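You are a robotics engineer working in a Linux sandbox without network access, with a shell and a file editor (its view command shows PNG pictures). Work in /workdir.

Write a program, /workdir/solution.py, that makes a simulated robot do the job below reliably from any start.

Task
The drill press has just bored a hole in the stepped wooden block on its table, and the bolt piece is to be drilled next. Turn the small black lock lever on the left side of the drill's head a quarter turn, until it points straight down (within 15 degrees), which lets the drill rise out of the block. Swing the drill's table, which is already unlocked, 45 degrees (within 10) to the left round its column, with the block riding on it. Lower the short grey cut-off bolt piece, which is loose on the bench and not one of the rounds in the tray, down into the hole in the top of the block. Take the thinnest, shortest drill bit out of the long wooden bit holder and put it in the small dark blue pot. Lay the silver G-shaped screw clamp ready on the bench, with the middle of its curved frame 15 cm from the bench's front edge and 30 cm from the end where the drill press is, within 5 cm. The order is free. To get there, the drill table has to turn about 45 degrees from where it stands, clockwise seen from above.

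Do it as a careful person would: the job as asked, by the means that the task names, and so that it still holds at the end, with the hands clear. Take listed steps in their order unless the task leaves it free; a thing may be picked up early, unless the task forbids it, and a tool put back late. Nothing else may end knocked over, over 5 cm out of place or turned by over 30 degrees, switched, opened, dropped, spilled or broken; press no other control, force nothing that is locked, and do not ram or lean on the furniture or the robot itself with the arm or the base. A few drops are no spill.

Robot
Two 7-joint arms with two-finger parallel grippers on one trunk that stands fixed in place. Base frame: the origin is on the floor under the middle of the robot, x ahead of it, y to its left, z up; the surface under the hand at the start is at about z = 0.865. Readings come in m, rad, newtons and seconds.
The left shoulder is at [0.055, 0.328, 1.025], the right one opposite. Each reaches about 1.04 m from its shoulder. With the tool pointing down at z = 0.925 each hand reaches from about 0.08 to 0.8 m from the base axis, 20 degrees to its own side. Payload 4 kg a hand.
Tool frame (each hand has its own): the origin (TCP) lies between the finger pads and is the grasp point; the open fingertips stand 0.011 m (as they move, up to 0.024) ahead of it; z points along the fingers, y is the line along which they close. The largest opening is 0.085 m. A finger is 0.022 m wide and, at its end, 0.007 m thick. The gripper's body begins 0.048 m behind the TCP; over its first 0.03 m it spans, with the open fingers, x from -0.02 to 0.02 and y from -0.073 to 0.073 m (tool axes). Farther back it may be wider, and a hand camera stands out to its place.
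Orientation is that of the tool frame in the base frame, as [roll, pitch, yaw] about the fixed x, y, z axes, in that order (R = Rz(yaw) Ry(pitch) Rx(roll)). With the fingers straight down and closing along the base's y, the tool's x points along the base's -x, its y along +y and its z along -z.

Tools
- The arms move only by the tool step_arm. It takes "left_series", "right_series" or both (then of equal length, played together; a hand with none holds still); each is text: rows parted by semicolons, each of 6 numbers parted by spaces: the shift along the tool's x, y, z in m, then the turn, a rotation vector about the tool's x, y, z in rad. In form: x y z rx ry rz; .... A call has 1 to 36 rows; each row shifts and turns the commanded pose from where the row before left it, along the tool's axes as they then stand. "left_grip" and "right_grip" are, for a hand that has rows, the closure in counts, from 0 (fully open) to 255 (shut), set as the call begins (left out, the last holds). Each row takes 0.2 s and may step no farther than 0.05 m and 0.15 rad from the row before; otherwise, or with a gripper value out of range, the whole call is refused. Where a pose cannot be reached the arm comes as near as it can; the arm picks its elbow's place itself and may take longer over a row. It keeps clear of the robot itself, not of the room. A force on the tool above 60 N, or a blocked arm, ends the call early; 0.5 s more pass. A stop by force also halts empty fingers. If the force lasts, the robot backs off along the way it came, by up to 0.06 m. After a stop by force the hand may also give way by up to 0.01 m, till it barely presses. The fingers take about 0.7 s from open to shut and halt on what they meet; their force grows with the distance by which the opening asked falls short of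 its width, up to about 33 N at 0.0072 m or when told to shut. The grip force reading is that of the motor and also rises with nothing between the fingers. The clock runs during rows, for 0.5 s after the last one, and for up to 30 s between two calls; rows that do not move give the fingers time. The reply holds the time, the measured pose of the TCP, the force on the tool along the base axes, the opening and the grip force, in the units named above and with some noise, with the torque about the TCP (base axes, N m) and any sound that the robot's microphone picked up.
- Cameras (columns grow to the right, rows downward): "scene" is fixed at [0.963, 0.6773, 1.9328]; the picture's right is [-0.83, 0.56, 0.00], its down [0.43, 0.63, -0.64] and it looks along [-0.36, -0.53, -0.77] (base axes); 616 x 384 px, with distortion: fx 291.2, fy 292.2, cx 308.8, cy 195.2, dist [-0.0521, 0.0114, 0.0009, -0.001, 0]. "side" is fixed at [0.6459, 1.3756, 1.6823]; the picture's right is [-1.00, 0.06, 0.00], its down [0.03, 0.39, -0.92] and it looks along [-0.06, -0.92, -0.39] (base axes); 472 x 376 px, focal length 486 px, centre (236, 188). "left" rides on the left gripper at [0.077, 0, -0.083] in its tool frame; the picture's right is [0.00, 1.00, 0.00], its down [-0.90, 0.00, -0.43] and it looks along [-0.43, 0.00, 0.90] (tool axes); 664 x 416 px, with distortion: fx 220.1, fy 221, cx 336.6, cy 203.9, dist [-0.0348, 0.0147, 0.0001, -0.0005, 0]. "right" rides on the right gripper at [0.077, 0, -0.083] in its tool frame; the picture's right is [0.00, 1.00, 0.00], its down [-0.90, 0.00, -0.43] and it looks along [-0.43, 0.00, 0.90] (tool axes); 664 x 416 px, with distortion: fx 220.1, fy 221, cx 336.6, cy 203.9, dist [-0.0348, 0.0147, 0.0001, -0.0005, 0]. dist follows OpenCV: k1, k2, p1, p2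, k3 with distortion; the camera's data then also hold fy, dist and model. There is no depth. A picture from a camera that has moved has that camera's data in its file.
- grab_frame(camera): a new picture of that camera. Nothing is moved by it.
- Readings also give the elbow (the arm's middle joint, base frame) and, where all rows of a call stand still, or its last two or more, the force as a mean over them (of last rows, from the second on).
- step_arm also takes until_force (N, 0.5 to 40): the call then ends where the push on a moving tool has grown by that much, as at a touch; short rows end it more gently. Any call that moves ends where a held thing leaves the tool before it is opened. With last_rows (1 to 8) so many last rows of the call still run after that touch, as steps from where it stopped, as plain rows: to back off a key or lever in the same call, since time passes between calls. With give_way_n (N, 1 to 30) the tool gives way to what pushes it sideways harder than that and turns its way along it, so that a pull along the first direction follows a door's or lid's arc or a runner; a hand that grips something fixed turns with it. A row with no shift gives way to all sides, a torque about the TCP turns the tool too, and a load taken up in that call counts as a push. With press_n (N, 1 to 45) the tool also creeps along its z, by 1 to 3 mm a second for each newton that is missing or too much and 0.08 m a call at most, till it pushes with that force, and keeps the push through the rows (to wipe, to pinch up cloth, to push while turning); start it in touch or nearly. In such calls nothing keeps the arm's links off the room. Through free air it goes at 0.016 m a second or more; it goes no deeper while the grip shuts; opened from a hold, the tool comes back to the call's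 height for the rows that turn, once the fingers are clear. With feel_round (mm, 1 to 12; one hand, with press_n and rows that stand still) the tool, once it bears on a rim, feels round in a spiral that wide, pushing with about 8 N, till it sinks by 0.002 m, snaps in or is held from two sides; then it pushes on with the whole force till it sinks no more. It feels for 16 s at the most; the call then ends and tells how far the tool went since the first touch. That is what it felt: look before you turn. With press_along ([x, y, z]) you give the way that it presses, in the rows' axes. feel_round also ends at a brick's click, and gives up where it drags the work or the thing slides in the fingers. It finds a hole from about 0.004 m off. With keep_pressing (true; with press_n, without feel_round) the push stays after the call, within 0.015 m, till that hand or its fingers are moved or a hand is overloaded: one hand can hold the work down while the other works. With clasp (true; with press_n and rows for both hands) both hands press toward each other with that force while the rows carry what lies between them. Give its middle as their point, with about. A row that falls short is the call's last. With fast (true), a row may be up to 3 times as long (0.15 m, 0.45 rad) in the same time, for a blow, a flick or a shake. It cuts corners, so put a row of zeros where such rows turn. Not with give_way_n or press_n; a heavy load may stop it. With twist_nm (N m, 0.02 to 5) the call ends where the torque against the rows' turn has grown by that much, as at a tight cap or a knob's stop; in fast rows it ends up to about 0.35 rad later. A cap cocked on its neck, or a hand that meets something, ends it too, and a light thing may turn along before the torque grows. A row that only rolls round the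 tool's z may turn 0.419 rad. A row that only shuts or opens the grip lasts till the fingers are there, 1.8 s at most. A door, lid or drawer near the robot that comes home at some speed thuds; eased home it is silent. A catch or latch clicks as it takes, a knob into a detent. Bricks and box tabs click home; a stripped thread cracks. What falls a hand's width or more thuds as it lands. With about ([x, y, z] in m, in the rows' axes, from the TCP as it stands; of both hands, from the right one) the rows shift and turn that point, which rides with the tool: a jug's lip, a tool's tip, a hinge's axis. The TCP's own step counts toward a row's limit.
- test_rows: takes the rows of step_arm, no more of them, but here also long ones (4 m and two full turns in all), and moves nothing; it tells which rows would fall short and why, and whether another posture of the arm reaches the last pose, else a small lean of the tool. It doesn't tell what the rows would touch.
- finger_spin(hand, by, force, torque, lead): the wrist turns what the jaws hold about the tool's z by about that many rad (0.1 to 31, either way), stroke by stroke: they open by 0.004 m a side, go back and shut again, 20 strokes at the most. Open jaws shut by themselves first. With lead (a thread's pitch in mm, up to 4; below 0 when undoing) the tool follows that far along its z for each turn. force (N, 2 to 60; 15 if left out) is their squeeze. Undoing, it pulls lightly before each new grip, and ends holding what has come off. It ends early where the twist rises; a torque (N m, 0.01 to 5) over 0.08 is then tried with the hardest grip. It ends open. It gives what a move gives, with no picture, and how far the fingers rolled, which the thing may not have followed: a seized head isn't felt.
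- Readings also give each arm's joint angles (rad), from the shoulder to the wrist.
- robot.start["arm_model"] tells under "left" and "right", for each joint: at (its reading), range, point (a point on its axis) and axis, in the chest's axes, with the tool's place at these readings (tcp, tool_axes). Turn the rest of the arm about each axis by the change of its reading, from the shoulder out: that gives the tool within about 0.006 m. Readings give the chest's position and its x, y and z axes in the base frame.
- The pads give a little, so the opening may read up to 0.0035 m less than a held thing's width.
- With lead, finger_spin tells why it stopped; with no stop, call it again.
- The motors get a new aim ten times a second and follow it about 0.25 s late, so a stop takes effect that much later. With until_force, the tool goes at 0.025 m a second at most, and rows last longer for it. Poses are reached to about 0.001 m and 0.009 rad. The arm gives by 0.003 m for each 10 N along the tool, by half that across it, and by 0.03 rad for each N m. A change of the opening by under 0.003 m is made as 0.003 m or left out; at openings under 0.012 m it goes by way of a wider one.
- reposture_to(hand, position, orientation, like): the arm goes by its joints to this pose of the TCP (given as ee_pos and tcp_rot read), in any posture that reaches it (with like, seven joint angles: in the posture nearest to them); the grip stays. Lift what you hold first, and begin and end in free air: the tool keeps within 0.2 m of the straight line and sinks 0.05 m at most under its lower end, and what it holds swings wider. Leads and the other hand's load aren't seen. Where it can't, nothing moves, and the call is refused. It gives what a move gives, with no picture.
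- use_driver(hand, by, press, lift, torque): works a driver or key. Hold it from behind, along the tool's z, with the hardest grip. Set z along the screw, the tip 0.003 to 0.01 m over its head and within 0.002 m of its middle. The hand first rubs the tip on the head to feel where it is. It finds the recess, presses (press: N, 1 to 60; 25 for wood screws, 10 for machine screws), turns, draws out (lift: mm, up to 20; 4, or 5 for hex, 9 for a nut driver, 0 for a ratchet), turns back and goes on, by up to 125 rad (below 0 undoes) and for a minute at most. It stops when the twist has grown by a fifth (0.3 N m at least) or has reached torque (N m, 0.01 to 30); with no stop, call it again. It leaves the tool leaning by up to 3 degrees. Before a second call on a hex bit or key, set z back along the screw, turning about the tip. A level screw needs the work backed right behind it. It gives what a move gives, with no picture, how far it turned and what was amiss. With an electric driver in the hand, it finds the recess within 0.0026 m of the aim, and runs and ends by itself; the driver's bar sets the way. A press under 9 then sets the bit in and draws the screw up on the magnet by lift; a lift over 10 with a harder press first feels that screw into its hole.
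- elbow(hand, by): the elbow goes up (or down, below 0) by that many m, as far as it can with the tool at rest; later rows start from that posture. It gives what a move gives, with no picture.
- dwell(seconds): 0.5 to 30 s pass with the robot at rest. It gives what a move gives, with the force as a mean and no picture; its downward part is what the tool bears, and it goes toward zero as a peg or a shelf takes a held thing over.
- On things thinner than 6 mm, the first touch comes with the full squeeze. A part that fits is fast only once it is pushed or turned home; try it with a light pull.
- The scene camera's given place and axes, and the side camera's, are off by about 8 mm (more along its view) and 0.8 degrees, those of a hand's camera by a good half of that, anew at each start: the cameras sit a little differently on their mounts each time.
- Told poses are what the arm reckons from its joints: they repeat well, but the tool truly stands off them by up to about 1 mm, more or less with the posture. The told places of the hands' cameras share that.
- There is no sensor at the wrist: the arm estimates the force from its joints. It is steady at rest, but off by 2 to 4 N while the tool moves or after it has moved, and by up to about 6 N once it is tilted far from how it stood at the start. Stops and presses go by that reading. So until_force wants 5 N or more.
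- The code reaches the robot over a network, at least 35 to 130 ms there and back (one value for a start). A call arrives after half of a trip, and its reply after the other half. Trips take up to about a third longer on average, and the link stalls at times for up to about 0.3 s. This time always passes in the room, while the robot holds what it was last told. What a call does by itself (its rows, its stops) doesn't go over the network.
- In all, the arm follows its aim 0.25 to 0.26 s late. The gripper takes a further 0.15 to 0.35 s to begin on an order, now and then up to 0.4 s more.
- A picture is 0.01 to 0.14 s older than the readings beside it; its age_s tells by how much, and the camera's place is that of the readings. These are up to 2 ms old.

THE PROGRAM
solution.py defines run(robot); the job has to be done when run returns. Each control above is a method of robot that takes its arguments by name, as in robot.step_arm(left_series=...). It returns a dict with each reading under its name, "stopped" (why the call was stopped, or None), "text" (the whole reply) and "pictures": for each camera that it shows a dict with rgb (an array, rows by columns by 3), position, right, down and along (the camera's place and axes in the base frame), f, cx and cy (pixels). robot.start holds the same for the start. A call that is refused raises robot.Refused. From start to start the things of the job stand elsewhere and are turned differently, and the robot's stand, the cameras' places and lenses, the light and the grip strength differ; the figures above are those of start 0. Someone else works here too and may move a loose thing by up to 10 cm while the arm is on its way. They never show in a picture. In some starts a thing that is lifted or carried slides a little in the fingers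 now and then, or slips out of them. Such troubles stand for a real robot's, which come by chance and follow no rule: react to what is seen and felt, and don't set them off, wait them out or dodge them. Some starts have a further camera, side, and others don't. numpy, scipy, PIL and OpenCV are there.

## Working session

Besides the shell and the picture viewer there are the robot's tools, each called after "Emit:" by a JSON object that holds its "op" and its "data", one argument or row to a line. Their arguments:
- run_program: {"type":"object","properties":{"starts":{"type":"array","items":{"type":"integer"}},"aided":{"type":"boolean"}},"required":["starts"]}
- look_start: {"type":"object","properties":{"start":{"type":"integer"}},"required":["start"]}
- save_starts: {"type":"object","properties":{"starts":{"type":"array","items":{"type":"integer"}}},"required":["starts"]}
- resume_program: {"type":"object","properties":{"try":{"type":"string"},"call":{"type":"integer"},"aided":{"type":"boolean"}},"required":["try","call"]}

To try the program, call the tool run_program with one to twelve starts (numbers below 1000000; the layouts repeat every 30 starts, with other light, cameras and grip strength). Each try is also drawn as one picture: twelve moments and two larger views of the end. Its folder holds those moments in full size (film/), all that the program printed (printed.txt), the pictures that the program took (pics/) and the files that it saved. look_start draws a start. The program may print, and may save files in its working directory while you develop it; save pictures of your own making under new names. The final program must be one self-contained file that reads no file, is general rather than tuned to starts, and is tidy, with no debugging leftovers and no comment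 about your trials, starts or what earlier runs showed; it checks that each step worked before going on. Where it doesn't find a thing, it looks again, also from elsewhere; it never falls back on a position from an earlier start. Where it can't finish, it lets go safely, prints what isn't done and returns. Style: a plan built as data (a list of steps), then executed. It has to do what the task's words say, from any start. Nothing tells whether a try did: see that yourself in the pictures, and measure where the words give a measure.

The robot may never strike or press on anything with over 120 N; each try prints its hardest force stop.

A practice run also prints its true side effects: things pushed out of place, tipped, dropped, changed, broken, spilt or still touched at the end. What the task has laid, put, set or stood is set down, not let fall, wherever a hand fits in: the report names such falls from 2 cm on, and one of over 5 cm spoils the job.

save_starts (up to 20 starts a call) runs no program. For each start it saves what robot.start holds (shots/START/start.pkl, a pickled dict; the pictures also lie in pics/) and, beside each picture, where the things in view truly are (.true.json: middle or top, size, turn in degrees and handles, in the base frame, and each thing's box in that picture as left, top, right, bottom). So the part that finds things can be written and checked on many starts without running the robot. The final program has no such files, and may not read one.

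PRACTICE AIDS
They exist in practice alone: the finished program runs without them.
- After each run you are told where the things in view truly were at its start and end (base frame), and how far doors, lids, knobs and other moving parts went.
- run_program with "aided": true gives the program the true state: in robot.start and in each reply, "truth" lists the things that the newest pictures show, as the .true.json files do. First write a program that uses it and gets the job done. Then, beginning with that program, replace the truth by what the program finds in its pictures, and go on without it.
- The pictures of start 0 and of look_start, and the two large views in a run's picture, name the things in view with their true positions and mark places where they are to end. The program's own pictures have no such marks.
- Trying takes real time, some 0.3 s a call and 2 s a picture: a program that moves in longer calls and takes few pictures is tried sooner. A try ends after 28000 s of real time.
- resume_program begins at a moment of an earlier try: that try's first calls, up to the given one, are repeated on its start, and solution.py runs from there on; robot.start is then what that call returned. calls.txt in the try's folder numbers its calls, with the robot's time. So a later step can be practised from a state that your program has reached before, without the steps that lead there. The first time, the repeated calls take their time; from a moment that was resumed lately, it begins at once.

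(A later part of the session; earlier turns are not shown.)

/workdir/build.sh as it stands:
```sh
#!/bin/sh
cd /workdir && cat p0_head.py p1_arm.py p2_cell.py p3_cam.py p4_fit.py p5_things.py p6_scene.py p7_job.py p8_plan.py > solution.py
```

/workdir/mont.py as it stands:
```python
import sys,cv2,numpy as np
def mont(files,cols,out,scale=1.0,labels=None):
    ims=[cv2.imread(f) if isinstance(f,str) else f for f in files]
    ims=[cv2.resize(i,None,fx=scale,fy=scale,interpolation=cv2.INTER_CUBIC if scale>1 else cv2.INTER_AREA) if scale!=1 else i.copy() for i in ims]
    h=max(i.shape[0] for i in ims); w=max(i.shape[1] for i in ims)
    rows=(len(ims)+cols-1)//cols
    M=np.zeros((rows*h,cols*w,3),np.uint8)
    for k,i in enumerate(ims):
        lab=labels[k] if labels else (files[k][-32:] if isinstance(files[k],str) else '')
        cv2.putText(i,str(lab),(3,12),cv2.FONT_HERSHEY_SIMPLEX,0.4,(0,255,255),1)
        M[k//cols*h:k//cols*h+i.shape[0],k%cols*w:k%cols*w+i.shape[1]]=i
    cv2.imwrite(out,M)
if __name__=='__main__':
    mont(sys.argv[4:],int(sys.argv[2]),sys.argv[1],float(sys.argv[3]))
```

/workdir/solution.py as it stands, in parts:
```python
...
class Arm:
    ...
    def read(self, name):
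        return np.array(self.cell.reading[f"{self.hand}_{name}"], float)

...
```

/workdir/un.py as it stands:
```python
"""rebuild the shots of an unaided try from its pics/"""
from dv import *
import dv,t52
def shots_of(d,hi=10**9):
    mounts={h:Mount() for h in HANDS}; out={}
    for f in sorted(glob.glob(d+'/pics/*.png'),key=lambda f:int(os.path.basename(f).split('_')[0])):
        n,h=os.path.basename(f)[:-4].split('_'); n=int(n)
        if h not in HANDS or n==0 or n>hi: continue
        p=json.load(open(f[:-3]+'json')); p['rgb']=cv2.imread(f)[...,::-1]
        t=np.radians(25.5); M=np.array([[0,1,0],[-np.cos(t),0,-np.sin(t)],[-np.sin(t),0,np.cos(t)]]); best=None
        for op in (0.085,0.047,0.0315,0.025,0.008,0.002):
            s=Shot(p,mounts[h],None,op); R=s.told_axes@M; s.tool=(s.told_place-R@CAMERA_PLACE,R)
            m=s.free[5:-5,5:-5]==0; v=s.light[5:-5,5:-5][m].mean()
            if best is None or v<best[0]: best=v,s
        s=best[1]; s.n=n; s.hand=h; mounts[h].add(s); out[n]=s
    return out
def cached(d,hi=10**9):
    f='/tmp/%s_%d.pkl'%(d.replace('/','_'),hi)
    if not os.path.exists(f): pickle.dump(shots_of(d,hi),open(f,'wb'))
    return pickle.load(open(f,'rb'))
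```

```bash
cd /workdir && ./build.sh && python3 -c "import ast;ast.parse(open('solution.py').read())" && awk 'length>120{print FILENAME": "FNR}' solution.py; wc -l solution.py; python3 un.py; cp solution.py old/final_081.py; mkdir -p old/parts_081; cp p?_*.py old/parts_081/; cat vf.py; cat drops.json
```

```text
2093 solution.py
"""vf.py RUN [start=potx,poty ...]: the program's last close pictures of the hole and the pot"""
import sys,glob,json,cv2,numpy as np,tr
from mont import mont
run=sys.argv[1]; over=dict(a.split('=') for a in sys.argv[2:])
ims=[];labs=[]
for d in sorted(glob.glob(f'runs/{run}_start*'),key=lambda d:int(d.split('start')[1])):
    n=int(d.split('start')[1]); T=tr.truth(n%30); w=np.array(T['workbench']['top'])
    pot=np.array(T['dip pot']['centre'],float)
    if str(n) in over: pot[:2]=list(map(float,over[str(n)].split(',')))
    hole=np.array([w[0]+0.033,w[1]-0.757,1.033])
    for name,p,size in (('hole',hole,0.04),('pot',pot+[0,0,0.01],0.05)):
        got=[]
        for f in sorted(glob.glob(d+'/pics/*.json'),key=lambda f:int(f.split('/')[-1].split('_')[0])):
            if 'left' not in f and 'right' not in f: continue
            c=json.load(open(f)); v=p-c['position']; l=np.array([v@c['right'],v@c['down'],v@c['along']])
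            if np.linalg.norm(v)<0.4 and l[2]>0.93*np.linalg.norm(v):
                u=l[:2]/l[2]*c['f']+[c['cx'],c['cy']]; r=int(size/l[2]*c['f'])
                im=cv2.getRectSubPix(cv2.imread(f[:-4]+'png'),(2*r,2*r),tuple(map(float,u)))
                im=cv2.resize(im,(230,230),interpolation=cv2.INTER_CUBIC)
                if name=='pot': im=(255*(im/255.)**0.6).astype(np.uint8)
                got.append((im,'%d %s %s'%(n,name,f.split('/')[-1][:-5])))
        for im,l in ([(np.zeros((230,230,3),np.uint8),'')]*2+got)[-2:]: ims.append(im); labs.append(l)
mont(ims,4,'v.png',1,labs)
[]
```

Emit:
{"op": "run_program", "data": {
  "starts": [243,245,246,247,248]
}}

```text
start 243: the program ran to its end; ended at 436 s after 212 calls; force stops 0; side effects: none; picture: runs/081_start243/film.png
truly, at the start (base frame, m): quill lock lever middle [0.61, -0.303, 1.272], turned to 90.0 degrees (shut 0.0, open 90.0); drill table middle [0.676, -0.347, 0.978], turned to 0.0 degrees (shut 0.0, open 60.0); cut-off bolt piece middle [0.431, -0.237, 0.878], turned -132.0 degrees; holding block bore top [0.652, -0.361, 1.009], turned -90.0 degrees; 3 mm drill bit middle [0.91, 0.386, 0.903], turned 30.0 degrees; dip pot middle [1.015, 0.078, 0.89], turned 41.0 degrees; rusty screw clamp middle [0.552, 0.095, 0.877], turned -90.0 degrees; workbench top [0.65, 0.49, 0.865], turned -90.0 degrees; start button middle [0.589, -0.347, 1.289], slid to -0.0 (shut 0.0, open 0.004); chuck sleeve middle [0.652, -0.361, 1.155], turned to 0.0 degrees (shut -290.0, open 700.0); 9.5 mm drill bit middle [0.652, -0.361, 1.089], turned -90.0 degrees; chuck collar middle [0.652, -0.361, 1.179], turned to -0.0 degrees (shut 0.0, open 360.0); speed dial middle [0.582, -0.367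, 1.319], turned to -0.0 degrees (shut 0.0, open 220.0); vice screw middle [0.57, 0.319, 0.908], turned to -0.0 degrees (shut -4200.0, open 3540.0); split holding block middle [0.652, -0.355, 1.01], turned -90.0 degrees; quill middle [0.652, -0.361, 1.256], slid to -0.0 (shut -0.036, open 0.014)
truly, at the end (base frame, m): quill lock lever middle [0.635, -0.301, 1.247], turned to -0.0 degrees (shut 0.0, open 90.0); drill table middle [0.709, -0.273, 0.978], turned to 45.7 degrees (shut 0.0, open 60.0); holding block bore top [0.684, -0.268, 1.009], turned -136.0 degrees; dip pot middle [1.015, 0.078, 0.89], turned 41.0 degrees; rusty screw clamp middle [0.339, -0.134, 0.877], turned -90.0 degrees; workbench top [0.65, 0.49, 0.865], turned -90.0 degrees; pine packer middle [0.64, 0.63, 0.881], turned -98.0 degrees; pine strip middle [0.72, 0.65, 0.871], turned -86.0 degrees; vice jaw middle [0.57, 0.41, 0.897], slid to -0.0 (shut -0.035, open 0.03); speed dial middle [0.582, -0.367, 1.319], turned to -0.0 degrees (shut 0.0, open 220.0)
truly, parts that move: quill lock lever turns from 0 (shut) to 90 (open) degrees: 90 at the start, -0 to 90 on the way, -0 at the end; drill table turns from 0 (shut) to 60 (open) degrees: 0 at the start, 0 to 45.7 on the way, 45.7 at the end; start button slides from 0 (shut) to 4 (open) mm: -0 at the start, -0 to -0 on the way, -0 at the end; chuck sleeve turns from -290 (shut) to 700 (open) degrees: 0 at the start, 0 to 0 on the way, 0 at the end; chuck collar turns from 0 (shut) to 360 (open) degrees: -0 at the start, -0 to -0 on the way, -0 at the end; speed dial turns from 0 (shut) to 220 (open) degrees: -0 at the start, -0 to -0 on the way, -0 at the end; vice screw turns from -4200 (shut) to 3540 (open) degrees: -0 at the start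, -0 to -0 on the way, -0 at the end; quill slides from -36 (shut) to 14 (open) mm: -0 at the start, -36 to -0 on the way, -36 at the end
The job is done.

start 245: the program ran to its end; ended at 499 s after 244 calls; force stops 0; side effects: none; picture: runs/081_start245/film.png
truly, at the start (base frame, m): quill lock lever middle [0.66, -0.353, 1.272], turned to 90.0 degrees (shut 0.0, open 90.0); drill table middle [0.726, -0.397, 0.978], turned to 0.0 degrees (shut 0.0, open 60.0); cut-off bolt piece middle [0.514, -0.117, 0.878], turned -27.0 degrees; holding block bore top [0.702, -0.411, 1.009], turned -90.0 degrees; dip pot middle [0.884, 0.259, 0.89], turned 27.0 degrees; rusty screw clamp middle [0.602, 0.045, 0.877], turned -90.0 degrees; workbench top [0.7, 0.44, 0.865], turned -90.0 degrees; start button middle [0.639, -0.397, 1.289], slid to -0.0 (shut 0.0, open 0.004); speed dial middle [0.632, -0.417, 1.319], turned to -0.0 degrees (shut 0.0, open 220.0); chuck sleeve middle [0.702, -0.411, 1.155], turned to 0.0 degrees (shut -290.0, open 700.0); vice screw middle [0.62, 0.269, 0.908], turned to -0.0 degrees (shut -4200.0, open 3540.0); 9.5 mm drill bit middle [0.702, -0.411, 1.089], turned -90.0 degrees; vice jaw middle [0.62, 0.36, 0.897], slid to -0.0 (shut -0.035, open 0.03); chuck collar middle [0.702, -0.411, 1.179], turned to -0.0 degrees (shut 0.0, open 360.0); drill vice middle [0.62, 0.347, 0.893], turned -90.0 degrees; split holding block middle [0.702, -0.405, 1.01], turned -90.0 degrees
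truly, at the end (base frame, m): quill lock lever middle [0.685, -0.351, 1.247], turned to -0.0 degrees (shut 0.0, open 90.0); drill table middle [0.759, -0.323, 0.978], turned to 45.1 degrees (shut 0.0, open 60.0); holding block bore top [0.734, -0.317, 1.009], turned -138.0 degrees; 3 mm drill bit middle [0.871, 0.259, 0.897], turned 9.0 degrees; dip pot middle [0.884, 0.259, 0.89], turned 27.0 degrees; rusty screw clamp middle [0.391, -0.176, 0.877], turned -109.0 degrees; workbench top [0.7, 0.44, 0.865], turned -90.0 degrees; pine offcut middle [0.6, 0.59, 0.875], turned -78.0 degrees; speed dial middle [0.632, -0.417, 1.319], turned to -0.0 degrees (shut 0.0, open 220.0); start button middle [0.639, -0.397, 1.289], slid to -0.0 (shut 0.0, open 0.004); chuck sleeve middle [0.702, -0.411, 1.191], turned to 0.0 degrees (shut -290.0, open 700.0); chuck collar middle [0.702, -0.411, 1.215], turned to -0.0 degrees (shut 0.0, open 360.0); 9.5 mm drill bit middle [0.702, -0.411, 1.125], turned -90.0 degrees; pine packer middle [0.69, 0.58, 0.881], turned -98.0 degrees; feed handle middle [0.742, -0.493, 1.298], turned to -121.3 degrees (shut -122.0, open 48.0); quill middle [0.702, -0.411, 1.292], slid to -0.036 (shut -0.036, open 0.014)
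truly, parts that move: quill lock lever turns from 0 (shut) to 90 (open) degrees: 90 at the start, -0 to 90 on the way, -0 at the end; drill table turns from 0 (shut) to 60 (open) degrees: 0 at the start, 0 to 45.1 on the way, 45.1 at the end; start button slides from 0 (shut) to 4 (open) mm: -0 at the start, -0 to -0 on the way, -0 at the end; speed dial turns from 0 (shut) to 220 (open) degrees: -0 at the start, -0 to -0 on the way, -0 at the end; chuck sleeve turns from -290 (shut) to 700 (open) degrees: 0 at the start, 0 to 0 on the way, 0 at the end; vice screw turns from -4200 (shut) to 3540 (open) degrees: -0 at the start, -0 to -0 on the way, -0 at the end; vice jaw slides from -35 (shut) to 30 (open) mm: -0 at the start, -0 to -0 on the way, -0 at the end; chuck collar turns from 0 (shut) to 360 (open) degrees: -0 at the start, -0 to -0 on the way, -0 at the end
lay the clamp ready: the clamp did not come between the fingers
The job is done.

start 246: the program ran to its end; ended at 452 s after 216 calls; force stops 0; side effects: none; picture: runs/081_start246/film.png
truly, at the start (base frame, m): quill lock lever middle [0.61, -0.203, 1.272], turned to 90.0 degrees (shut 0.0, open 90.0); drill table middle [0.676, -0.247, 0.978], turned to 0.0 degrees (shut 0.0, open 60.0); cut-off bolt piece middle [0.451, 0.116, 0.878], turned 17.0 degrees; holding block bore top [0.652, -0.261, 1.009], turned -90.0 degrees; 3 mm drill bit middle [0.91, 0.486, 0.903], turned 30.0 degrees; dip pot middle [1.034, 0.134, 0.89], turned 57.0 degrees; rusty screw clamp middle [0.552, 0.195, 0.877], turned -90.0 degrees; workbench top [0.65, 0.59, 0.865], turned -90.0 degrees; stop button middle [0.592, -0.285, 1.289], slid to -0.0 (shut 0.0, open 0.004); start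 button middle [0.589, -0.247, 1.289], slid to -0.0 (shut 0.0, open 0.004); chuck sleeve middle [0.652, -0.261, 1.155], turned to 0.0 degrees (shut -290.0, open 700.0); speed dial middle [0.582, -0.267, 1.319], turned to -0.0 degrees (shut 0.0, open 220.0); 9.5 mm drill bit middle [0.652, -0.261, 1.089], turned -90.0 degrees; chuck collar middle [0.652, -0.261, 1.179], turned to -0.0 degrees (shut 0.0, open 360.0); vice screw middle [0.57, 0.419, 0.908], turned to -0.0 degrees (shut -4200.0, open 3540.0); quill middle [0.652, -0.261, 1.256], slid to -0.0 (shut -0.036, open 0.014)
truly, at the end (base frame, m): quill lock lever middle [0.635, -0.201, 1.247], turned to -0.0 degrees (shut 0.0, open 90.0); drill table middle [0.709, -0.173, 0.978], turned to 45.7 degrees (shut 0.0, open 60.0); holding block bore top [0.684, -0.165, 1.009], turned -137.0 degrees; dip pot middle [1.034, 0.134, 0.89], turned 57.0 degrees; rusty screw clamp middle [0.341, -0.032, 0.877], turned -90.0 degrees; workbench top [0.65, 0.59, 0.865], turned -90.0 degrees; pine offcut middle [0.55, 0.74, 0.875], turned -78.0 degrees; pine packer middle [0.64, 0.73, 0.881], turned -98.0 degrees; vice jaw middle [0.57, 0.51, 0.897], slid to -0.0 (shut -0.035, open 0.03); drill vice middle [0.57, 0.497, 0.893], turned -90.0 degrees; pine strip middle [0.72, 0.75, 0.871], turned -86.0 degrees; vice screw middle [0.57, 0.419, 0.908], turned to -0.0 degrees (shut -4200.0, open 3540.0); hammer middle [0.59, 0.96, 0.881], turned 0.0 degrees; safety goggles middle [0.82, 0.61, 0.902], turned -90.0 degrees
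truly, parts that move: quill lock lever turns from 0 (shut) to 90 (open) degrees: 90 at the start, -0 to 90 on the way, -0 at the end; drill table turns from 0 (shut) to 60 (open) degrees: 0 at the start, 0 to 45.7 on the way, 45.7 at the end; stop button slides from 0 (shut) to 4 (open) mm: -0 at the start, -0 to -0 on the way, -0 at the end; start button slides from 0 (shut) to 4 (open) mm: -0 at the start, -0 to -0 on the way, -0 at the end; chuck sleeve turns from -290 (shut) to 700 (open) degrees: 0 at the start, 0 to 0 on the way, 0 at the end; speed dial turns from 0 (shut) to 220 (open) degrees: -0 at the start, -0 to -0 on the way, -0 at the end; chuck collar turns from 0 (shut) to 360 (open) degrees: -0 at the start, -0 to -0 on the way, -0 at the end; vice screw turns from -4200 (shut) to 3540 (open) degrees: -0 at the start, -0 to -0 on the way, -0 at the end
The job is done.

start 247: the program ran to its end; ended at 516 s after 245 calls; force stops 0; side effects: none; picture: runs/081_start247/film.png
truly, at the start (base frame, m): quill lock lever middle [0.61, -0.303, 1.272], turned to 90.0 degrees (shut 0.0, open 90.0); drill table middle [0.676, -0.347, 0.978], turned to 0.0 degrees (shut 0.0, open 60.0); cut-off bolt piece middle [0.455, 0.069, 0.878], turned 97.0 degrees; holding block bore top [0.652, -0.361, 1.009], turned -90.0 degrees; 3 mm drill bit middle [0.91, 0.386, 0.903], turned 30.0 degrees; dip pot middle [0.998, 0.081, 0.89], turned -57.0 degrees; rusty screw clamp middle [0.552, 0.095, 0.877], turned -90.0 degrees; workbench top [0.65, 0.49, 0.865], turned -90.0 degrees; start button middle [0.589, -0.347, 1.289], slid to -0.0 (shut 0.0, open 0.004); chuck sleeve middle [0.652, -0.361, 1.155], turned to 0.0 degrees (shut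 -290.0, open 700.0); 9.5 mm drill bit middle [0.652, -0.361, 1.089], turned -90.0 degrees; chuck collar middle [0.652, -0.361, 1.179], turned to -0.0 degrees (shut 0.0, open 360.0); speed dial middle [0.582, -0.367, 1.319], turned to -0.0 degrees (shut 0.0, open 220.0); vice screw middle [0.57, 0.319, 0.908], turned to -0.0 degrees (shut -4200.0, open 3540.0); split holding block middle [0.652, -0.355, 1.01], turned -90.0 degrees; quill middle [0.652, -0.361, 1.256], slid to -0.0 (shut -0.036, open 0.014)
truly, at the end (base frame, m): quill lock lever middle [0.635, -0.301, 1.247], turned to -0.0 degrees (shut 0.0, open 90.0); drill table middle [0.71, -0.272, 0.978], turned to 46.1 degrees (shut 0.0, open 60.0); cut-off bolt piece middle [0.684, -0.263, 1.023], turned 5.0 degrees; holding block bore top [0.684, -0.263, 1.009], turned -140.0 degrees; dip pot middle [0.998, 0.081, 0.89], turned -57.0 degrees; rusty screw clamp middle [0.343, -0.136, 0.877], turned -90.0 degrees; workbench top [0.65, 0.49, 0.865], turned -90.0 degrees; pine offcut middle [0.55, 0.64, 0.875], turned -78.0 degrees; speed dial middle [0.582, -0.367, 1.319], turned to -0.0 degrees (shut 0.0, open 220.0); start button middle [0.589, -0.347, 1.289], slid to -0.0 (shut 0.0, open 0.004); feed handle middle [0.692, -0.443, 1.298], turned to -121.3 degrees (shut -122.0, open 48.0); chuck sleeve middle [0.652, -0.361, 1.191], turned to 0.0 degrees (shut -290.0, open 700.0); chuck collar middle [0.652, -0.361, 1.215], turned to -0.0 degrees (shut 0.0, open 360.0); 9.5 mm drill bit middle [0.652, -0.361, 1.125], turned -90.0 degrees; pine packer middle [0.64, 0.63, 0.881], turned -98.0 degrees; quill middle [0.652, -0.361, 1.292], slid to -0.036 (shut -0.036, open 0.014)
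truly, parts that move: quill lock lever turns from 0 (shut) to 90 (open) degrees: 90 at the start, -0 to 90 on the way, -0 at the end; drill table turns from 0 (shut) to 60 (open) degrees: 0 at the start, 0 to 46.1 on the way, 46.1 at the end; start button slides from 0 (shut) to 4 (open) mm: -0 at the start, -0 to -0 on the way, -0 at the end; chuck sleeve turns from -290 (shut) to 700 (open) degrees: 0 at the start, 0 to 0 on the way, 0 at the end; chuck collar turns from 0 (shut) to 360 (open) degrees: -0 at the start, -0 to -0 on the way, -0 at the end; speed dial turns from 0 (shut) to 220 (open) degrees: -0 at the start, -0 to -0 on the way, -0 at the end; vice screw turns from -4200 (shut) to 3540 (open) degrees: -0 at the start, -0 to -0 on the way, -0 at the end; quill slides from -36 (shut) to 14 (open) mm: -0 at the start, -36 to -0 on the way, -36 at the end
lay the clamp ready: the clamp slipped out of the fingers
The job is done.

start 248: the program ran to its end; ended at 468 s after 220 calls; force stops 0; side effects: none; picture: runs/081_start248/film.png
truly, at the start (base frame, m): quill lock lever middle [0.61, -0.203, 1.272], turned to 90.0 degrees (shut 0.0, open 90.0); drill table middle [0.676, -0.247, 0.978], turned to 0.0 degrees (shut 0.0, open 60.0); cut-off bolt piece middle [0.294, -0.138, 0.878], turned 105.0 degrees; holding block bore top [0.652, -0.261, 1.009], turned -90.0 degrees; 3 mm drill bit middle [0.91, 0.486, 0.903], turned 30.0 degrees; dip pot middle [0.821, 0.024, 0.89], turned 24.0 degrees; rusty screw clamp middle [0.552, 0.195, 0.877], turned -90.0 degrees; workbench top [0.65, 0.59, 0.865], turned -90.0 degrees; chuck sleeve middle [0.652, -0.261, 1.155], turned to 0.0 degrees (shut -290.0, open 700.0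); 9.5 mm drill bit middle [0.652, -0.261, 1.089], turned -90.0 degrees; chuck collar middle [0.652, -0.261, 1.179], turned to -0.0 degrees (shut 0.0, open 360.0); vice screw middle [0.57, 0.419, 0.908], turned to -0.0 degrees (shut -4200.0, open 3540.0); quill middle [0.652, -0.261, 1.256], slid to -0.0 (shut -0.036, open 0.014); split holding block middle [0.652, -0.255, 1.01], turned -90.0 degrees; clamp pad middle [0.515, 0.184, 0.877], slid to 0.0 (shut -0.034, open 0.058); vice jaw middle [0.57, 0.51, 0.897], slid to -0.0 (shut -0.035, open 0.03)
truly, at the end (base frame, m): quill lock lever middle [0.635, -0.201, 1.247], turned to -0.0 degrees (shut 0.0, open 90.0); drill table middle [0.709, -0.173, 0.978], turned to 45.5 degrees (shut 0.0, open 60.0); holding block bore top [0.682, -0.166, 1.009], turned -138.0 degrees; dip pot middle [0.821, 0.024, 0.89], turned 24.0 degrees; rusty screw clamp middle [0.341, -0.038, 0.877], turned -90.0 degrees; workbench top [0.65, 0.59, 0.865], turned -90.0 degrees; pine offcut middle [0.55, 0.74, 0.875], turned -78.0 degrees; vice jaw middle [0.57, 0.51, 0.897], slid to -0.0 (shut -0.035, open 0.03); drill vice middle [0.57, 0.497, 0.893], turned -90.0 degrees; vice screw middle [0.57, 0.419, 0.908], turned to -0.0 degrees (shut -4200.0, open 3540.0); pine packer middle [0.64, 0.73, 0.881], turned -98.0 degrees
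truly, parts that move: quill lock lever turns from 0 (shut) to 90 (open) degrees: 90 at the start, -0 to 90 on the way, -0 at the end; drill table turns from 0 (shut) to 60 (open) degrees: 0 at the start, 0 to 45.5 on the way, 45.5 at the end; chuck sleeve turns from -290 (shut) to 700 (open) degrees: 0 at the start, 0 to 0 on the way, 0 at the end; chuck collar turns from 0 (shut) to 360 (open) degrees: -0 at the start, -0 to -0 on the way, -0 at the end; vice screw turns from -4200 (shut) to 3540 (open) degrees: -0 at the start, -0 to -0 on the way, -0 at the end; quill slides from -36 (shut) to 14 (open) mm: -0 at the start, -36 to -0 on the way, -36 at the end; clamp pad slides from -34 (shut) to 58 (open) mm: 0 at the start, 0 to 0 on the way, -0 at the end; vice jaw slides from -35 (shut) to 30 (open) mm: -0 at the start, -0 to -0 on the way, -0 at the end
The job is done.
```

```bash
cd /workdir && python3 vf.py 081
```

```text
(no output)
```

View /workdir/v.png

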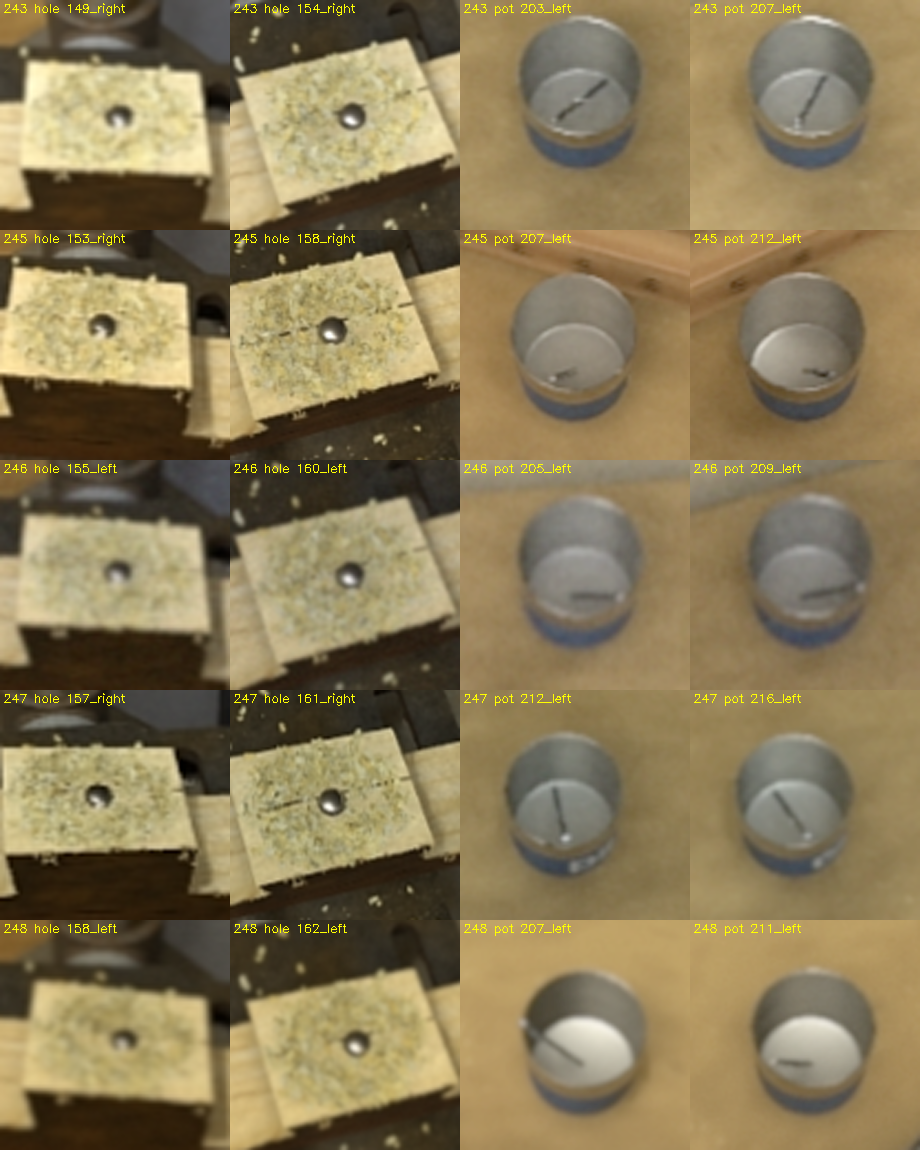

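Emit:
{"op": "run_program", "data": {
  "starts": [249,250,251,252,253,254]
}}

```text
start 249: the program ran to its end; ended at 508 s after 238 calls; force stops 0; side effects: none; picture: runs/082_start249/film.png
truly, at the start (base frame, m): quill lock lever middle [0.61, -0.203, 1.272], turned to 90.0 degrees (shut 0.0, open 90.0); drill table middle [0.676, -0.247, 0.978], turned to 0.0 degrees (shut 0.0, open 60.0); cut-off bolt piece middle [0.283, -0.041, 0.878], turned -143.0 degrees; holding block bore top [0.652, -0.261, 1.009], turned -90.0 degrees; 3 mm drill bit middle [0.91, 0.486, 0.903], turned 30.0 degrees; dip pot middle [1.022, 0.116, 0.89], turned 74.0 degrees; rusty screw clamp middle [0.552, 0.195, 0.877], turned -90.0 degrees; workbench top [0.65, 0.59, 0.865], turned -90.0 degrees; start button middle [0.589, -0.247, 1.289], slid to -0.0 (shut 0.0, open 0.004); chuck sleeve middle [0.652, -0.261, 1.155], turned to 0.0 degrees (shut -290.0, open 700.0); speed dial middle [0.582, -0.267, 1.319], turned to -0.0 degrees (shut 0.0, open 220.0); 9.5 mm drill bit middle [0.652, -0.261, 1.089], turned -90.0 degrees; chuck collar middle [0.652, -0.261, 1.179], turned to -0.0 degrees (shut 0.0, open 360.0); vice screw middle [0.57, 0.419, 0.908], turned to -0.0 degrees (shut -4200.0, open 3540.0); quill middle [0.652, -0.261, 1.256], slid to -0.0 (shut -0.036, open 0.014); split holding block middle [0.652, -0.255, 1.01], turned -90.0 degrees
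truly, at the end (base frame, m): quill lock lever middle [0.635, -0.201, 1.247], turned to -0.0 degrees (shut 0.0, open 90.0); drill table middle [0.709, -0.173, 0.978], turned to 45.2 degrees (shut 0.0, open 60.0); holding block bore top [0.677, -0.173, 1.009], turned -137.0 degrees; dip pot middle [1.022, 0.116, 0.89], turned 74.0 degrees; rusty screw clamp middle [0.34, -0.037, 0.877], turned -90.0 degrees; workbench top [0.65, 0.59, 0.865], turned -90.0 degrees; pine offcut middle [0.55, 0.74, 0.875], turned -78.0 degrees; vice jaw middle [0.57, 0.51, 0.897], slid to -0.0 (shut -0.035, open 0.03); drill vice middle [0.57, 0.497, 0.893], turned -90.0 degrees; vice screw middle [0.57, 0.419, 0.908], turned to -0.0 degrees (shut -4200.0, open 3540.0); pine packer middle [0.64, 0.73, 0.881], turned -98.0 degrees; feed handle middle [0.692, -0.343, 1.298], turned to -121.3 degrees (shut -122.0, open 48.0)
truly, parts that move: quill lock lever turns from 0 (shut) to 90 (open) degrees: 90 at the start, -0 to 90 on the way, -0 at the end; drill table turns from 0 (shut) to 60 (open) degrees: 0 at the start, 0 to 45.2 on the way, 45.2 at the end; start button slides from 0 (shut) to 4 (open) mm: -0 at the start, -0 to -0 on the way, -0 at the end; chuck sleeve turns from -290 (shut) to 700 (open) degrees: 0 at the start, 0 to 0 on the way, 0 at the end; speed dial turns from 0 (shut) to 220 (open) degrees: -0 at the start, -0 to -0 on the way, -0 at the end; chuck collar turns from 0 (shut) to 360 (open) degrees: -0 at the start, -0 to -0 on the way, -0 at the end; vice screw turns from -4200 (shut) to 3540 (open) degrees: -0 at the start, -0 to -0 on the way, -0 at the end; quill slides from -36 (shut) to 14 (open) mm: -0 at the start, -36 to -0 on the way, -36 at the end
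put the bit in the pot: the bit is no longer where it was seen
The job is done.

start 250: the program ran to its end; ended at 482 s after 239 calls; force stops 0; side effects: none; picture: runs/082_start250/film.png
truly, at the start (base frame, m): quill lock lever middle [0.61, -0.103, 1.272], turned to 90.0 degrees (shut 0.0, open 90.0); drill table middle [0.676, -0.147, 0.978], turned to 0.0 degrees (shut 0.0, open 60.0); cut-off bolt piece middle [0.395, 0.069, 0.878], turned -165.0 degrees; holding block bore top [0.652, -0.161, 1.009], turned -90.0 degrees; 3 mm drill bit middle [0.91, 0.586, 0.903], turned 30.0 degrees; dip pot middle [1.056, 0.251, 0.89], turned 17.0 degrees; rusty screw clamp middle [0.552, 0.295, 0.877], turned -90.0 degrees; workbench top [0.65, 0.69, 0.865], turned -90.0 degrees; clamp pad middle [0.515, 0.284, 0.877], slid to 0.0 (shut -0.034, open 0.058); clamp screw middle [0.515, 0.189, 0.878], turned to -0.0 degrees (shut -6120.0, open 10440.0); start button middle [0.589, -0.147, 1.289], slid to -0.0 (shut 0.0, open 0.004); speed dial middle [0.582, -0.167, 1.319], turned to -0.0 degrees (shut 0.0, open 220.0); chuck sleeve middle [0.652, -0.161, 1.155], turned to 0.0 degrees (shut -290.0, open 700.0); 9.5 mm drill bit middle [0.652, -0.161, 1.089], turned -90.0 degrees; chuck collar middle [0.652, -0.161, 1.179], turned to -0.0 degrees (shut 0.0, open 360.0); vice screw middle [0.57, 0.519, 0.908], turned to -0.0 degrees (shut -4200.0, open 3540.0)
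truly, at the end (base frame, m): quill lock lever middle [0.635, -0.101, 1.247], turned to -0.0 degrees (shut 0.0, open 90.0); drill table middle [0.708, -0.074, 0.978], turned to 44.8 degrees (shut 0.0, open 60.0); holding block bore top [0.69, -0.067, 1.009], turned -136.0 degrees; dip pot middle [1.056, 0.251, 0.89], turned 17.0 degrees; rusty screw clamp middle [0.34, 0.061, 0.877], turned -88.0 degrees; vice jaw middle [0.57, 0.61, 0.897], slid to -0.0 (shut -0.035, open 0.03); vice screw middle [0.57, 0.519, 0.908], turned to -0.0 degrees (shut -4200.0, open 3540.0); drill vice middle [0.57, 0.597, 0.893], turned -90.0 degrees
truly, parts that move: quill lock lever turns from 0 (shut) to 90 (open) degrees: 90 at the start, -0 to 90 on the way, -0 at the end; drill table turns from 0 (shut) to 60 (open) degrees: 0 at the start, 0 to 44.8 on the way, 44.8 at the end; clamp pad slides from -34 (shut) to 58 (open) mm: 0 at the start, 0 to 0 on the way, 0 at the end; clamp screw turns from -6120 (shut) to 10440 (open) degrees: -0 at the start, -0 to -0 on the way, 0 at the end; start button slides from 0 (shut) to 4 (open) mm: -0 at the start, -0 to -0 on the way, -0 at the end; speed dial turns from 0 (shut) to 220 (open) degrees: -0 at the start, -0 to -0 on the way, -0 at the end; chuck sleeve turns from -290 (shut) to 700 (open) degrees: 0 at the start, 0 to 0 on the way, 0 at the end; chuck collar turns from 0 (shut) to 360 (open) degrees: -0 at the start, -0 to -0 on the way, -0 at the end
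lay the clamp ready: the clamp slipped out of the fingers
The job is done.

start 251: the program ran to its end; ended at 470 s after 218 calls; force stops 0; side effects: none; picture: runs/082_start251/film.png
truly, at the start (base frame, m): quill lock lever middle [0.66, -0.353, 1.272], turned to 90.0 degrees (shut 0.0, open 90.0); drill table middle [0.726, -0.397, 0.978], turned to 0.0 degrees (shut 0.0, open 60.0); cut-off bolt piece middle [0.593, -0.157, 0.878], turned -41.0 degrees; holding block bore top [0.702, -0.411, 1.009], turned -90.0 degrees; dip pot middle [0.866, -0.015, 0.89], turned -172.0 degrees; rusty screw clamp middle [0.602, 0.045, 0.877], turned -90.0 degrees; workbench top [0.7, 0.44, 0.865], turned -90.0 degrees; start button middle [0.639, -0.397, 1.289], slid to -0.0 (shut 0.0, open 0.004); stop button middle [0.642, -0.435, 1.289], slid to -0.0 (shut 0.0, open 0.004); speed dial middle [0.632, -0.417, 1.319], turned to -0.0 degrees (shut 0.0, open 220.0); chuck sleeve middle [0.702, -0.411, 1.155], turned to 0.0 degrees (shut -290.0, open 700.0); vice screw middle [0.62, 0.269, 0.908], turned to -0.0 degrees (shut -4200.0, open 3540.0); 9.5 mm drill bit middle [0.702, -0.411, 1.089], turned -90.0 degrees; vice jaw middle [0.62, 0.36, 0.897], slid to -0.0 (shut -0.035, open 0.03); chuck collar middle [0.702, -0.411, 1.179], turned to -0.0 degrees (shut 0.0, open 360.0); drill vice middle [0.62, 0.347, 0.893], turned -90.0 degrees
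truly, at the end (base frame, m): quill lock lever middle [0.685, -0.351, 1.247], turned to -0.0 degrees (shut 0.0, open 90.0); drill table middle [0.759, -0.323, 0.978], turned to 45.1 degrees (shut 0.0, open 60.0); holding block bore top [0.732, -0.317, 1.009], turned -138.0 degrees; dip pot middle [0.866, -0.015, 0.89], turned -172.0 degrees; rusty screw clamp middle [0.39, -0.187, 0.877], turned -90.0 degrees; workbench top [0.7, 0.44, 0.865], turned -90.0 degrees; stop button middle [0.642, -0.435, 1.289], slid to -0.0 (shut 0.0, open 0.004); speed dial middle [0.632, -0.417, 1.319], turned to -0.0 degrees (shut 0.0, open 220.0); start button middle [0.639, -0.397, 1.289], slid to -0.0 (shut 0.0, open 0.004); pine offcut middle [0.6, 0.59, 0.875], turned -78.0 degrees; chuck sleeve middle [0.702, -0.411, 1.191], turned to 0.0 degrees (shut -290.0, open 700.0); chuck collar middle [0.702, -0.411, 1.215], turned to -0.0 degrees (shut 0.0, open 360.0); 9.5 mm drill bit middle [0.702, -0.411, 1.125], turned -90.0 degrees; feed handle middle [0.742, -0.493, 1.298], turned to -121.3 degrees (shut -122.0, open 48.0); quill middle [0.702, -0.411, 1.292], slid to -0.036 (shut -0.036, open 0.014); pine packer middle [0.69, 0.58, 0.881], turned -98.0 degrees
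truly, parts that move: quill lock lever turns from 0 (shut) to 90 (open) degrees: 90 at the start, -0 to 90 on the way, -0 at the end; drill table turns from 0 (shut) to 60 (open) degrees: 0 at the start, 0 to 45.1 on the way, 45.1 at the end; start button slides from 0 (shut) to 4 (open) mm: -0 at the start, -0 to -0 on the way, -0 at the end; stop button slides from 0 (shut) to 4 (open) mm: -0 at the start, -0 to -0 on the way, -0 at the end; speed dial turns from 0 (shut) to 220 (open) degrees: -0 at the start, -0 to -0 on the way, -0 at the end; chuck sleeve turns from -290 (shut) to 700 (open) degrees: 0 at the start, 0 to 0 on the way, 0 at the end; vice screw turns from -4200 (shut) to 3540 (open) degrees: -0 at the start, -0 to -0 on the way, -0 at the end; vice jaw slides from -35 (shut) to 30 (open) mm: -0 at the start, -0 to -0 on the way, -0 at the end
The job is done.

start 252: the program ran to its end; ended at 482 s after 222 calls; force stops 0; side effects: none; picture: runs/082_start252/film.png
truly, at the start (base frame, m): quill lock lever middle [0.61, -0.203, 1.272], turned to 90.0 degrees (shut 0.0, open 90.0); drill table middle [0.676, -0.247, 0.978], turned to 0.0 degrees (shut 0.0, open 60.0); cut-off bolt piece middle [0.475, -0.062, 0.878], turned 25.0 degrees; holding block bore top [0.652, -0.261, 1.009], turned -90.0 degrees; dip pot middle [0.678, 0.19, 0.89], turned -100.0 degrees; rusty screw clamp middle [0.552, 0.195, 0.877], turned -90.0 degrees; workbench top [0.65, 0.59, 0.865], turned -90.0 degrees; chuck sleeve middle [0.652, -0.261, 1.155], turned to 0.0 degrees (shut -290.0, open 700.0); 9.5 mm drill bit middle [0.652, -0.261, 1.089], turned -90.0 degrees; speed dial middle [0.582, -0.267, 1.319], turned to -0.0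 degrees (shut 0.0, open 220.0); chuck collar middle [0.652, -0.261, 1.179], turned to -0.0 degrees (shut 0.0, open 360.0); vice screw middle [0.57, 0.419, 0.908], turned to -0.0 degrees (shut -4200.0, open 3540.0); quill middle [0.652, -0.261, 1.256], slid to -0.0 (shut -0.036, open 0.014); split holding block middle [0.652, -0.255, 1.01], turned -90.0 degrees; clamp pad middle [0.515, 0.184, 0.877], slid to 0.0 (shut -0.034, open 0.058); vice jaw middle [0.57, 0.51, 0.897], slid to -0.0 (shut -0.035, open 0.03)
truly, at the end (base frame, m): quill lock lever middle [0.635, -0.201, 1.247], turned to -0.0 degrees (shut 0.0, open 90.0); drill table middle [0.708, -0.174, 0.978], turned to 44.5 degrees (shut 0.0, open 60.0); holding block bore top [0.682, -0.169, 1.009], turned -135.0 degrees; 3 mm drill bit middle [0.666, 0.184, 0.897], turned -8.0 degrees; dip pot middle [0.678, 0.19, 0.89], turned -100.0 degrees; rusty screw clamp middle [0.341, -0.038, 0.877], turned -90.0 degrees; workbench top [0.65, 0.59, 0.865], turned -90.0 degrees; pine offcut middle [0.55, 0.74, 0.875], turned -78.0 degrees; vice jaw middle [0.57, 0.51, 0.897], slid to -0.0 (shut -0.035, open 0.03); drill vice middle [0.57, 0.497, 0.893], turned -90.0 degrees; vice screw middle [0.57, 0.419, 0.908], turned to -0.0 degrees (shut -4200.0, open 3540.0); pine packer middle [0.64, 0.73, 0.881], turned -98.0 degrees
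truly, parts that move: quill lock lever turns from 0 (shut) to 90 (open) degrees: 90 at the start, -0 to 90 on the way, -0 at the end; drill table turns from 0 (shut) to 60 (open) degrees: 0 at the start, 0 to 44.5 on the way, 44.5 at the end; chuck sleeve turns from -290 (shut) to 700 (open) degrees: 0 at the start, 0 to 0 on the way, 0 at the end; speed dial turns from 0 (shut) to 220 (open) degrees: -0 at the start, -0 to -0 on the way, -0 at the end; chuck collar turns from 0 (shut) to 360 (open) degrees: -0 at the start, -0 to -0 on the way, -0 at the end; vice screw turns from -4200 (shut) to 3540 (open) degrees: -0 at the start, -0 to -0 on the way, -0 at the end; quill slides from -36 (shut) to 14 (open) mm: -0 at the start, -36 to -0 on the way, -36 at the end; clamp pad slides from -34 (shut) to 58 (open) mm: 0 at the start, 0 to 0 on the way, 0 at the end
The job is done.

start 253: the program ran to its end; ended at 732 s after 331 calls; force stops 0; side effects: none; picture: runs/082_start253/film.png
truly, at the start (base frame, m): quill lock lever middle [0.61, -0.303, 1.272], turned to 90.0 degrees (shut 0.0, open 90.0); drill table middle [0.676, -0.347, 0.978], turned to 0.0 degrees (shut 0.0, open 60.0); cut-off bolt piece middle [0.349, -0.202, 0.878], turned -71.0 degrees; holding block bore top [0.652, -0.361, 1.009], turned -90.0 degrees; 3 mm drill bit middle [0.91, 0.386, 0.903], turned 30.0 degrees; dip pot middle [0.816, -0.09, 0.89], turned -26.0 degrees; rusty screw clamp middle [0.552, 0.095, 0.877], turned -90.0 degrees; workbench top [0.65, 0.49, 0.865], turned -90.0 degrees; chuck sleeve middle [0.652, -0.361, 1.155], turned to 0.0 degrees (shut -290.0, open 700.0); 9.5 mm drill bit middle [0.652, -0.361, 1.089], turned -90.0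 degrees; chuck collar middle [0.652, -0.361, 1.179], turned to -0.0 degrees (shut 0.0, open 360.0); vice screw middle [0.57, 0.319, 0.908], turned to -0.0 degrees (shut -4200.0, open 3540.0); split holding block middle [0.652, -0.355, 1.01], turned -90.0 degrees; quill middle [0.652, -0.361, 1.256], slid to -0.0 (shut -0.036, open 0.014); vice jaw middle [0.57, 0.41, 0.897], slid to -0.0 (shut -0.035, open 0.03); drill vice middle [0.57, 0.397, 0.893], turned -90.0 degrees
truly, at the end (base frame, m): quill lock lever middle [0.632, -0.301, 1.247], turned to 5.3 degrees (shut 0.0, open 90.0); drill table middle [0.707, -0.274, 0.978], turned to 44.3 degrees (shut 0.0, open 60.0); holding block bore top [0.68, -0.268, 1.009], turned -135.0 degrees; dip pot middle [0.816, -0.09, 0.89], turned -26.0 degrees; rusty screw clamp middle [0.339, -0.139, 0.877], turned -90.0 degrees; workbench top [0.65, 0.49, 0.865], turned -90.0 degrees; pine offcut middle [0.55, 0.64, 0.875], turned -78.0 degrees; feed handle middle [0.692, -0.443, 1.298], turned to -121.3 degrees (shut -122.0, open 48.0); chuck sleeve middle [0.652, -0.361, 1.191], turned to 0.0 degrees (shut -290.0, open 700.0); chuck collar middle [0.652, -0.361, 1.215], turned to -0.0 degrees (shut 0.0, open 360.0); 9.5 mm drill bit middle [0.652, -0.361, 1.125], turned -90.0 degrees; pine packer middle [0.64, 0.63, 0.881], turned -98.0 degrees; quill middle [0.652, -0.361, 1.292], slid to -0.036 (shut -0.036, open 0.014); vice jaw middle [0.57, 0.41, 0.897], slid to -0.0 (shut -0.035, open 0.03); drill vice middle [0.57, 0.397, 0.893], turned -90.0 degrees
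truly, parts that move: quill lock lever turns from 0 (shut) to 90 (open) degrees: 90 at the start, 5.3 to 90 on the way, 5.3 at the end; drill table turns from 0 (shut) to 60 (open) degrees: 0 at the start, 0 to 44.3 on the way, 44.3 at the end; chuck sleeve turns from -290 (shut) to 700 (open) degrees: 0 at the start, 0 to 0 on the way, 0 at the end; chuck collar turns from 0 (shut) to 360 (open) degrees: -0 at the start, -0 to -0 on the way, -0 at the end; vice screw turns from -4200 (shut) to 3540 (open) degrees: -0 at the start, -0 to -0 on the way, -0 at the end; quill slides from -36 (shut) to 14 (open) mm: -0 at the start, -36 to -0 on the way, -36 at the end; vice jaw slides from -35 (shut) to 30 (open) mm: -0 at the start, -0 to -0 on the way, -0 at the end; clamp pad slides from -34 (shut) to 58 (open) mm: 0 at the start, 0 to 0 on the way, -0 at the end
put the bit in the pot: the bit slipped out of the fingers
put the bit in the pot: the bit slipped out of the fingers
put the bit in the pot: the bit slipped out of the fingers
The job is done.

start 254: the program ran to its end; ended at 473 s after 220 calls; force stops 0; side effects: none; picture: runs/082_start254/film.png
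truly, at the start (base frame, m): quill lock lever middle [0.61, -0.303, 1.272], turned to 90.0 degrees (shut 0.0, open 90.0); drill table middle [0.676, -0.347, 0.978], turned to 0.0 degrees (shut 0.0, open 60.0); cut-off bolt piece middle [0.348, -0.095, 0.878], turned -74.0 degrees; holding block bore top [0.652, -0.361, 1.009], turned -90.0 degrees; 3 mm drill bit middle [0.91, 0.386, 0.903], turned 30.0 degrees; dip pot middle [0.814, 0.14, 0.89], turned 25.0 degrees; rusty screw clamp middle [0.544, 0.097, 0.877], turned -86.0 degrees; workbench top [0.65, 0.49, 0.865], turned -90.0 degrees; start button middle [0.589, -0.347, 1.289], slid to -0.0 (shut 0.0, open 0.004); chuck sleeve middle [0.652, -0.361, 1.155], turned to 0.0 degrees (shut -290.0, open 700.0); 9.5 mm drill bit middle [0.652, -0.361, 1.089], turned -90.0 degrees; chuck collar middle [0.652, -0.361, 1.179], turned to -0.0 degrees (shut 0.0, open 360.0); speed dial middle [0.582, -0.367, 1.319], turned to -0.0 degrees (shut 0.0, open 220.0); vice screw middle [0.57, 0.319, 0.908], turned to -0.0 degrees (shut -4200.0, open 3540.0); split holding block middle [0.652, -0.355, 1.01], turned -90.0 degrees; quill middle [0.652, -0.361, 1.256], slid to -0.0 (shut -0.036, open 0.014)
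truly, at the end (base frame, m): quill lock lever middle [0.635, -0.301, 1.247], turned to -0.0 degrees (shut 0.0, open 90.0); drill table middle [0.708, -0.274, 0.978], turned to 45.0 degrees (shut 0.0, open 60.0); holding block bore top [0.688, -0.262, 1.009], turned -138.0 degrees; dip pot middle [0.814, 0.14, 0.89], turned 25.0 degrees; rusty screw clamp middle [0.34, -0.136, 0.877], turned -85.0 degrees; workbench top [0.65, 0.49, 0.865], turned -90.0 degrees; pine offcut middle [0.55, 0.64, 0.875], turned -78.0 degrees; pine packer middle [0.64, 0.63, 0.881], turned -98.0 degrees; vice jaw middle [0.57, 0.41, 0.897], slid to -0.0 (shut -0.035, open 0.03); drill vice middle [0.57, 0.397, 0.893], turned -90.0 degrees; speed dial middle [0.582, -0.367, 1.319], turned to -0.0 degrees (shut 0.0, open 220.0)
truly, parts that move: quill lock lever turns from 0 (shut) to 90 (open) degrees: 90 at the start, -0 to 90 on the way, -0 at the end; drill table turns from 0 (shut) to 60 (open) degrees: 0 at the start, 0 to 45 on the way, 45 at the end; start button slides from 0 (shut) to 4 (open) mm: -0 at the start, -0 to -0 on the way, -0 at the end; chuck sleeve turns from -290 (shut) to 700 (open) degrees: 0 at the start, 0 to 0 on the way, 0 at the end; chuck collar turns from 0 (shut) to 360 (open) degrees: -0 at the start, -0 to -0 on the way, -0 at the end; speed dial turns from 0 (shut) to 220 (open) degrees: -0 at the start, -0 to -0 on the way, -0 at the end; vice screw turns from -4200 (shut) to 3540 (open) degrees: -0 at the start, -0 to -0 on the way, -0 at the end; quill slides from -36 (shut) to 14 (open) mm: -0 at the start, -36 to -0 on the way, -36 at the end
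The job is done.
```

```bash
cd /workdir && python3 vf.py 082; ls runs/082_start253/pics | grep png | tr '\n' ' '; echo; ls runs/082_start249/pics | grep png | tr '\n' ' '
```

```text
000_left.png 000_right.png 000_scene.png 000_side.png 002_left.png 004_right.png 019_left.png 024_left.png 029_left.png 034_left.png 042_right.png 047_right.png 052_right.png 060_left.png 065_left.png 083_left.png 088_left.png 095_right.png 100_right.png 122_left.png 126_left.png 132_left.png 135_left.png 142_left.png 159_left.png 164_left.png 168_left.png 172_left.png 177_left.png 182_left.png 188_left.png 191_left.png 203_left.png 209_left.png 213_left.png 217_left.png 221_left.png 226_left.png 235_right.png 250_left.png 254_left.png 259_left.png 266_left.png 274_right.png 289_left.png 294_left.png 299_left.png 303_left.png 311_right.png 321_right.png 329_right.png 333_right.png 340_left.png 345_left.png 350_left.png 353_left.png 368_right.png 374_right.png 
000_left.png 000_right.png 000_scene.png 000_side.png 002_left.png 004_right.png 017_left.png 022_left.png 027_left.png 032_left.png 040_right.png 045_right.png 050_right.png 058_left.png 063_left.png 083_left.png 088_left.png 096_right.png 101_right.png 120_right.png 125_right.png 131_right.png 134_right.png 141_right.png 157_right.png 161_right.png 173_left.png 177_left.png 181_left.png 186_left.png 191_left.png 197_left.png 201_left.png 206_left.png 210_left.png 219_left.png 227_left.png 231_left.png 235_left.png 239_left.png 246_left.png 249_left.png 269_right.png 273_right.png 
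```

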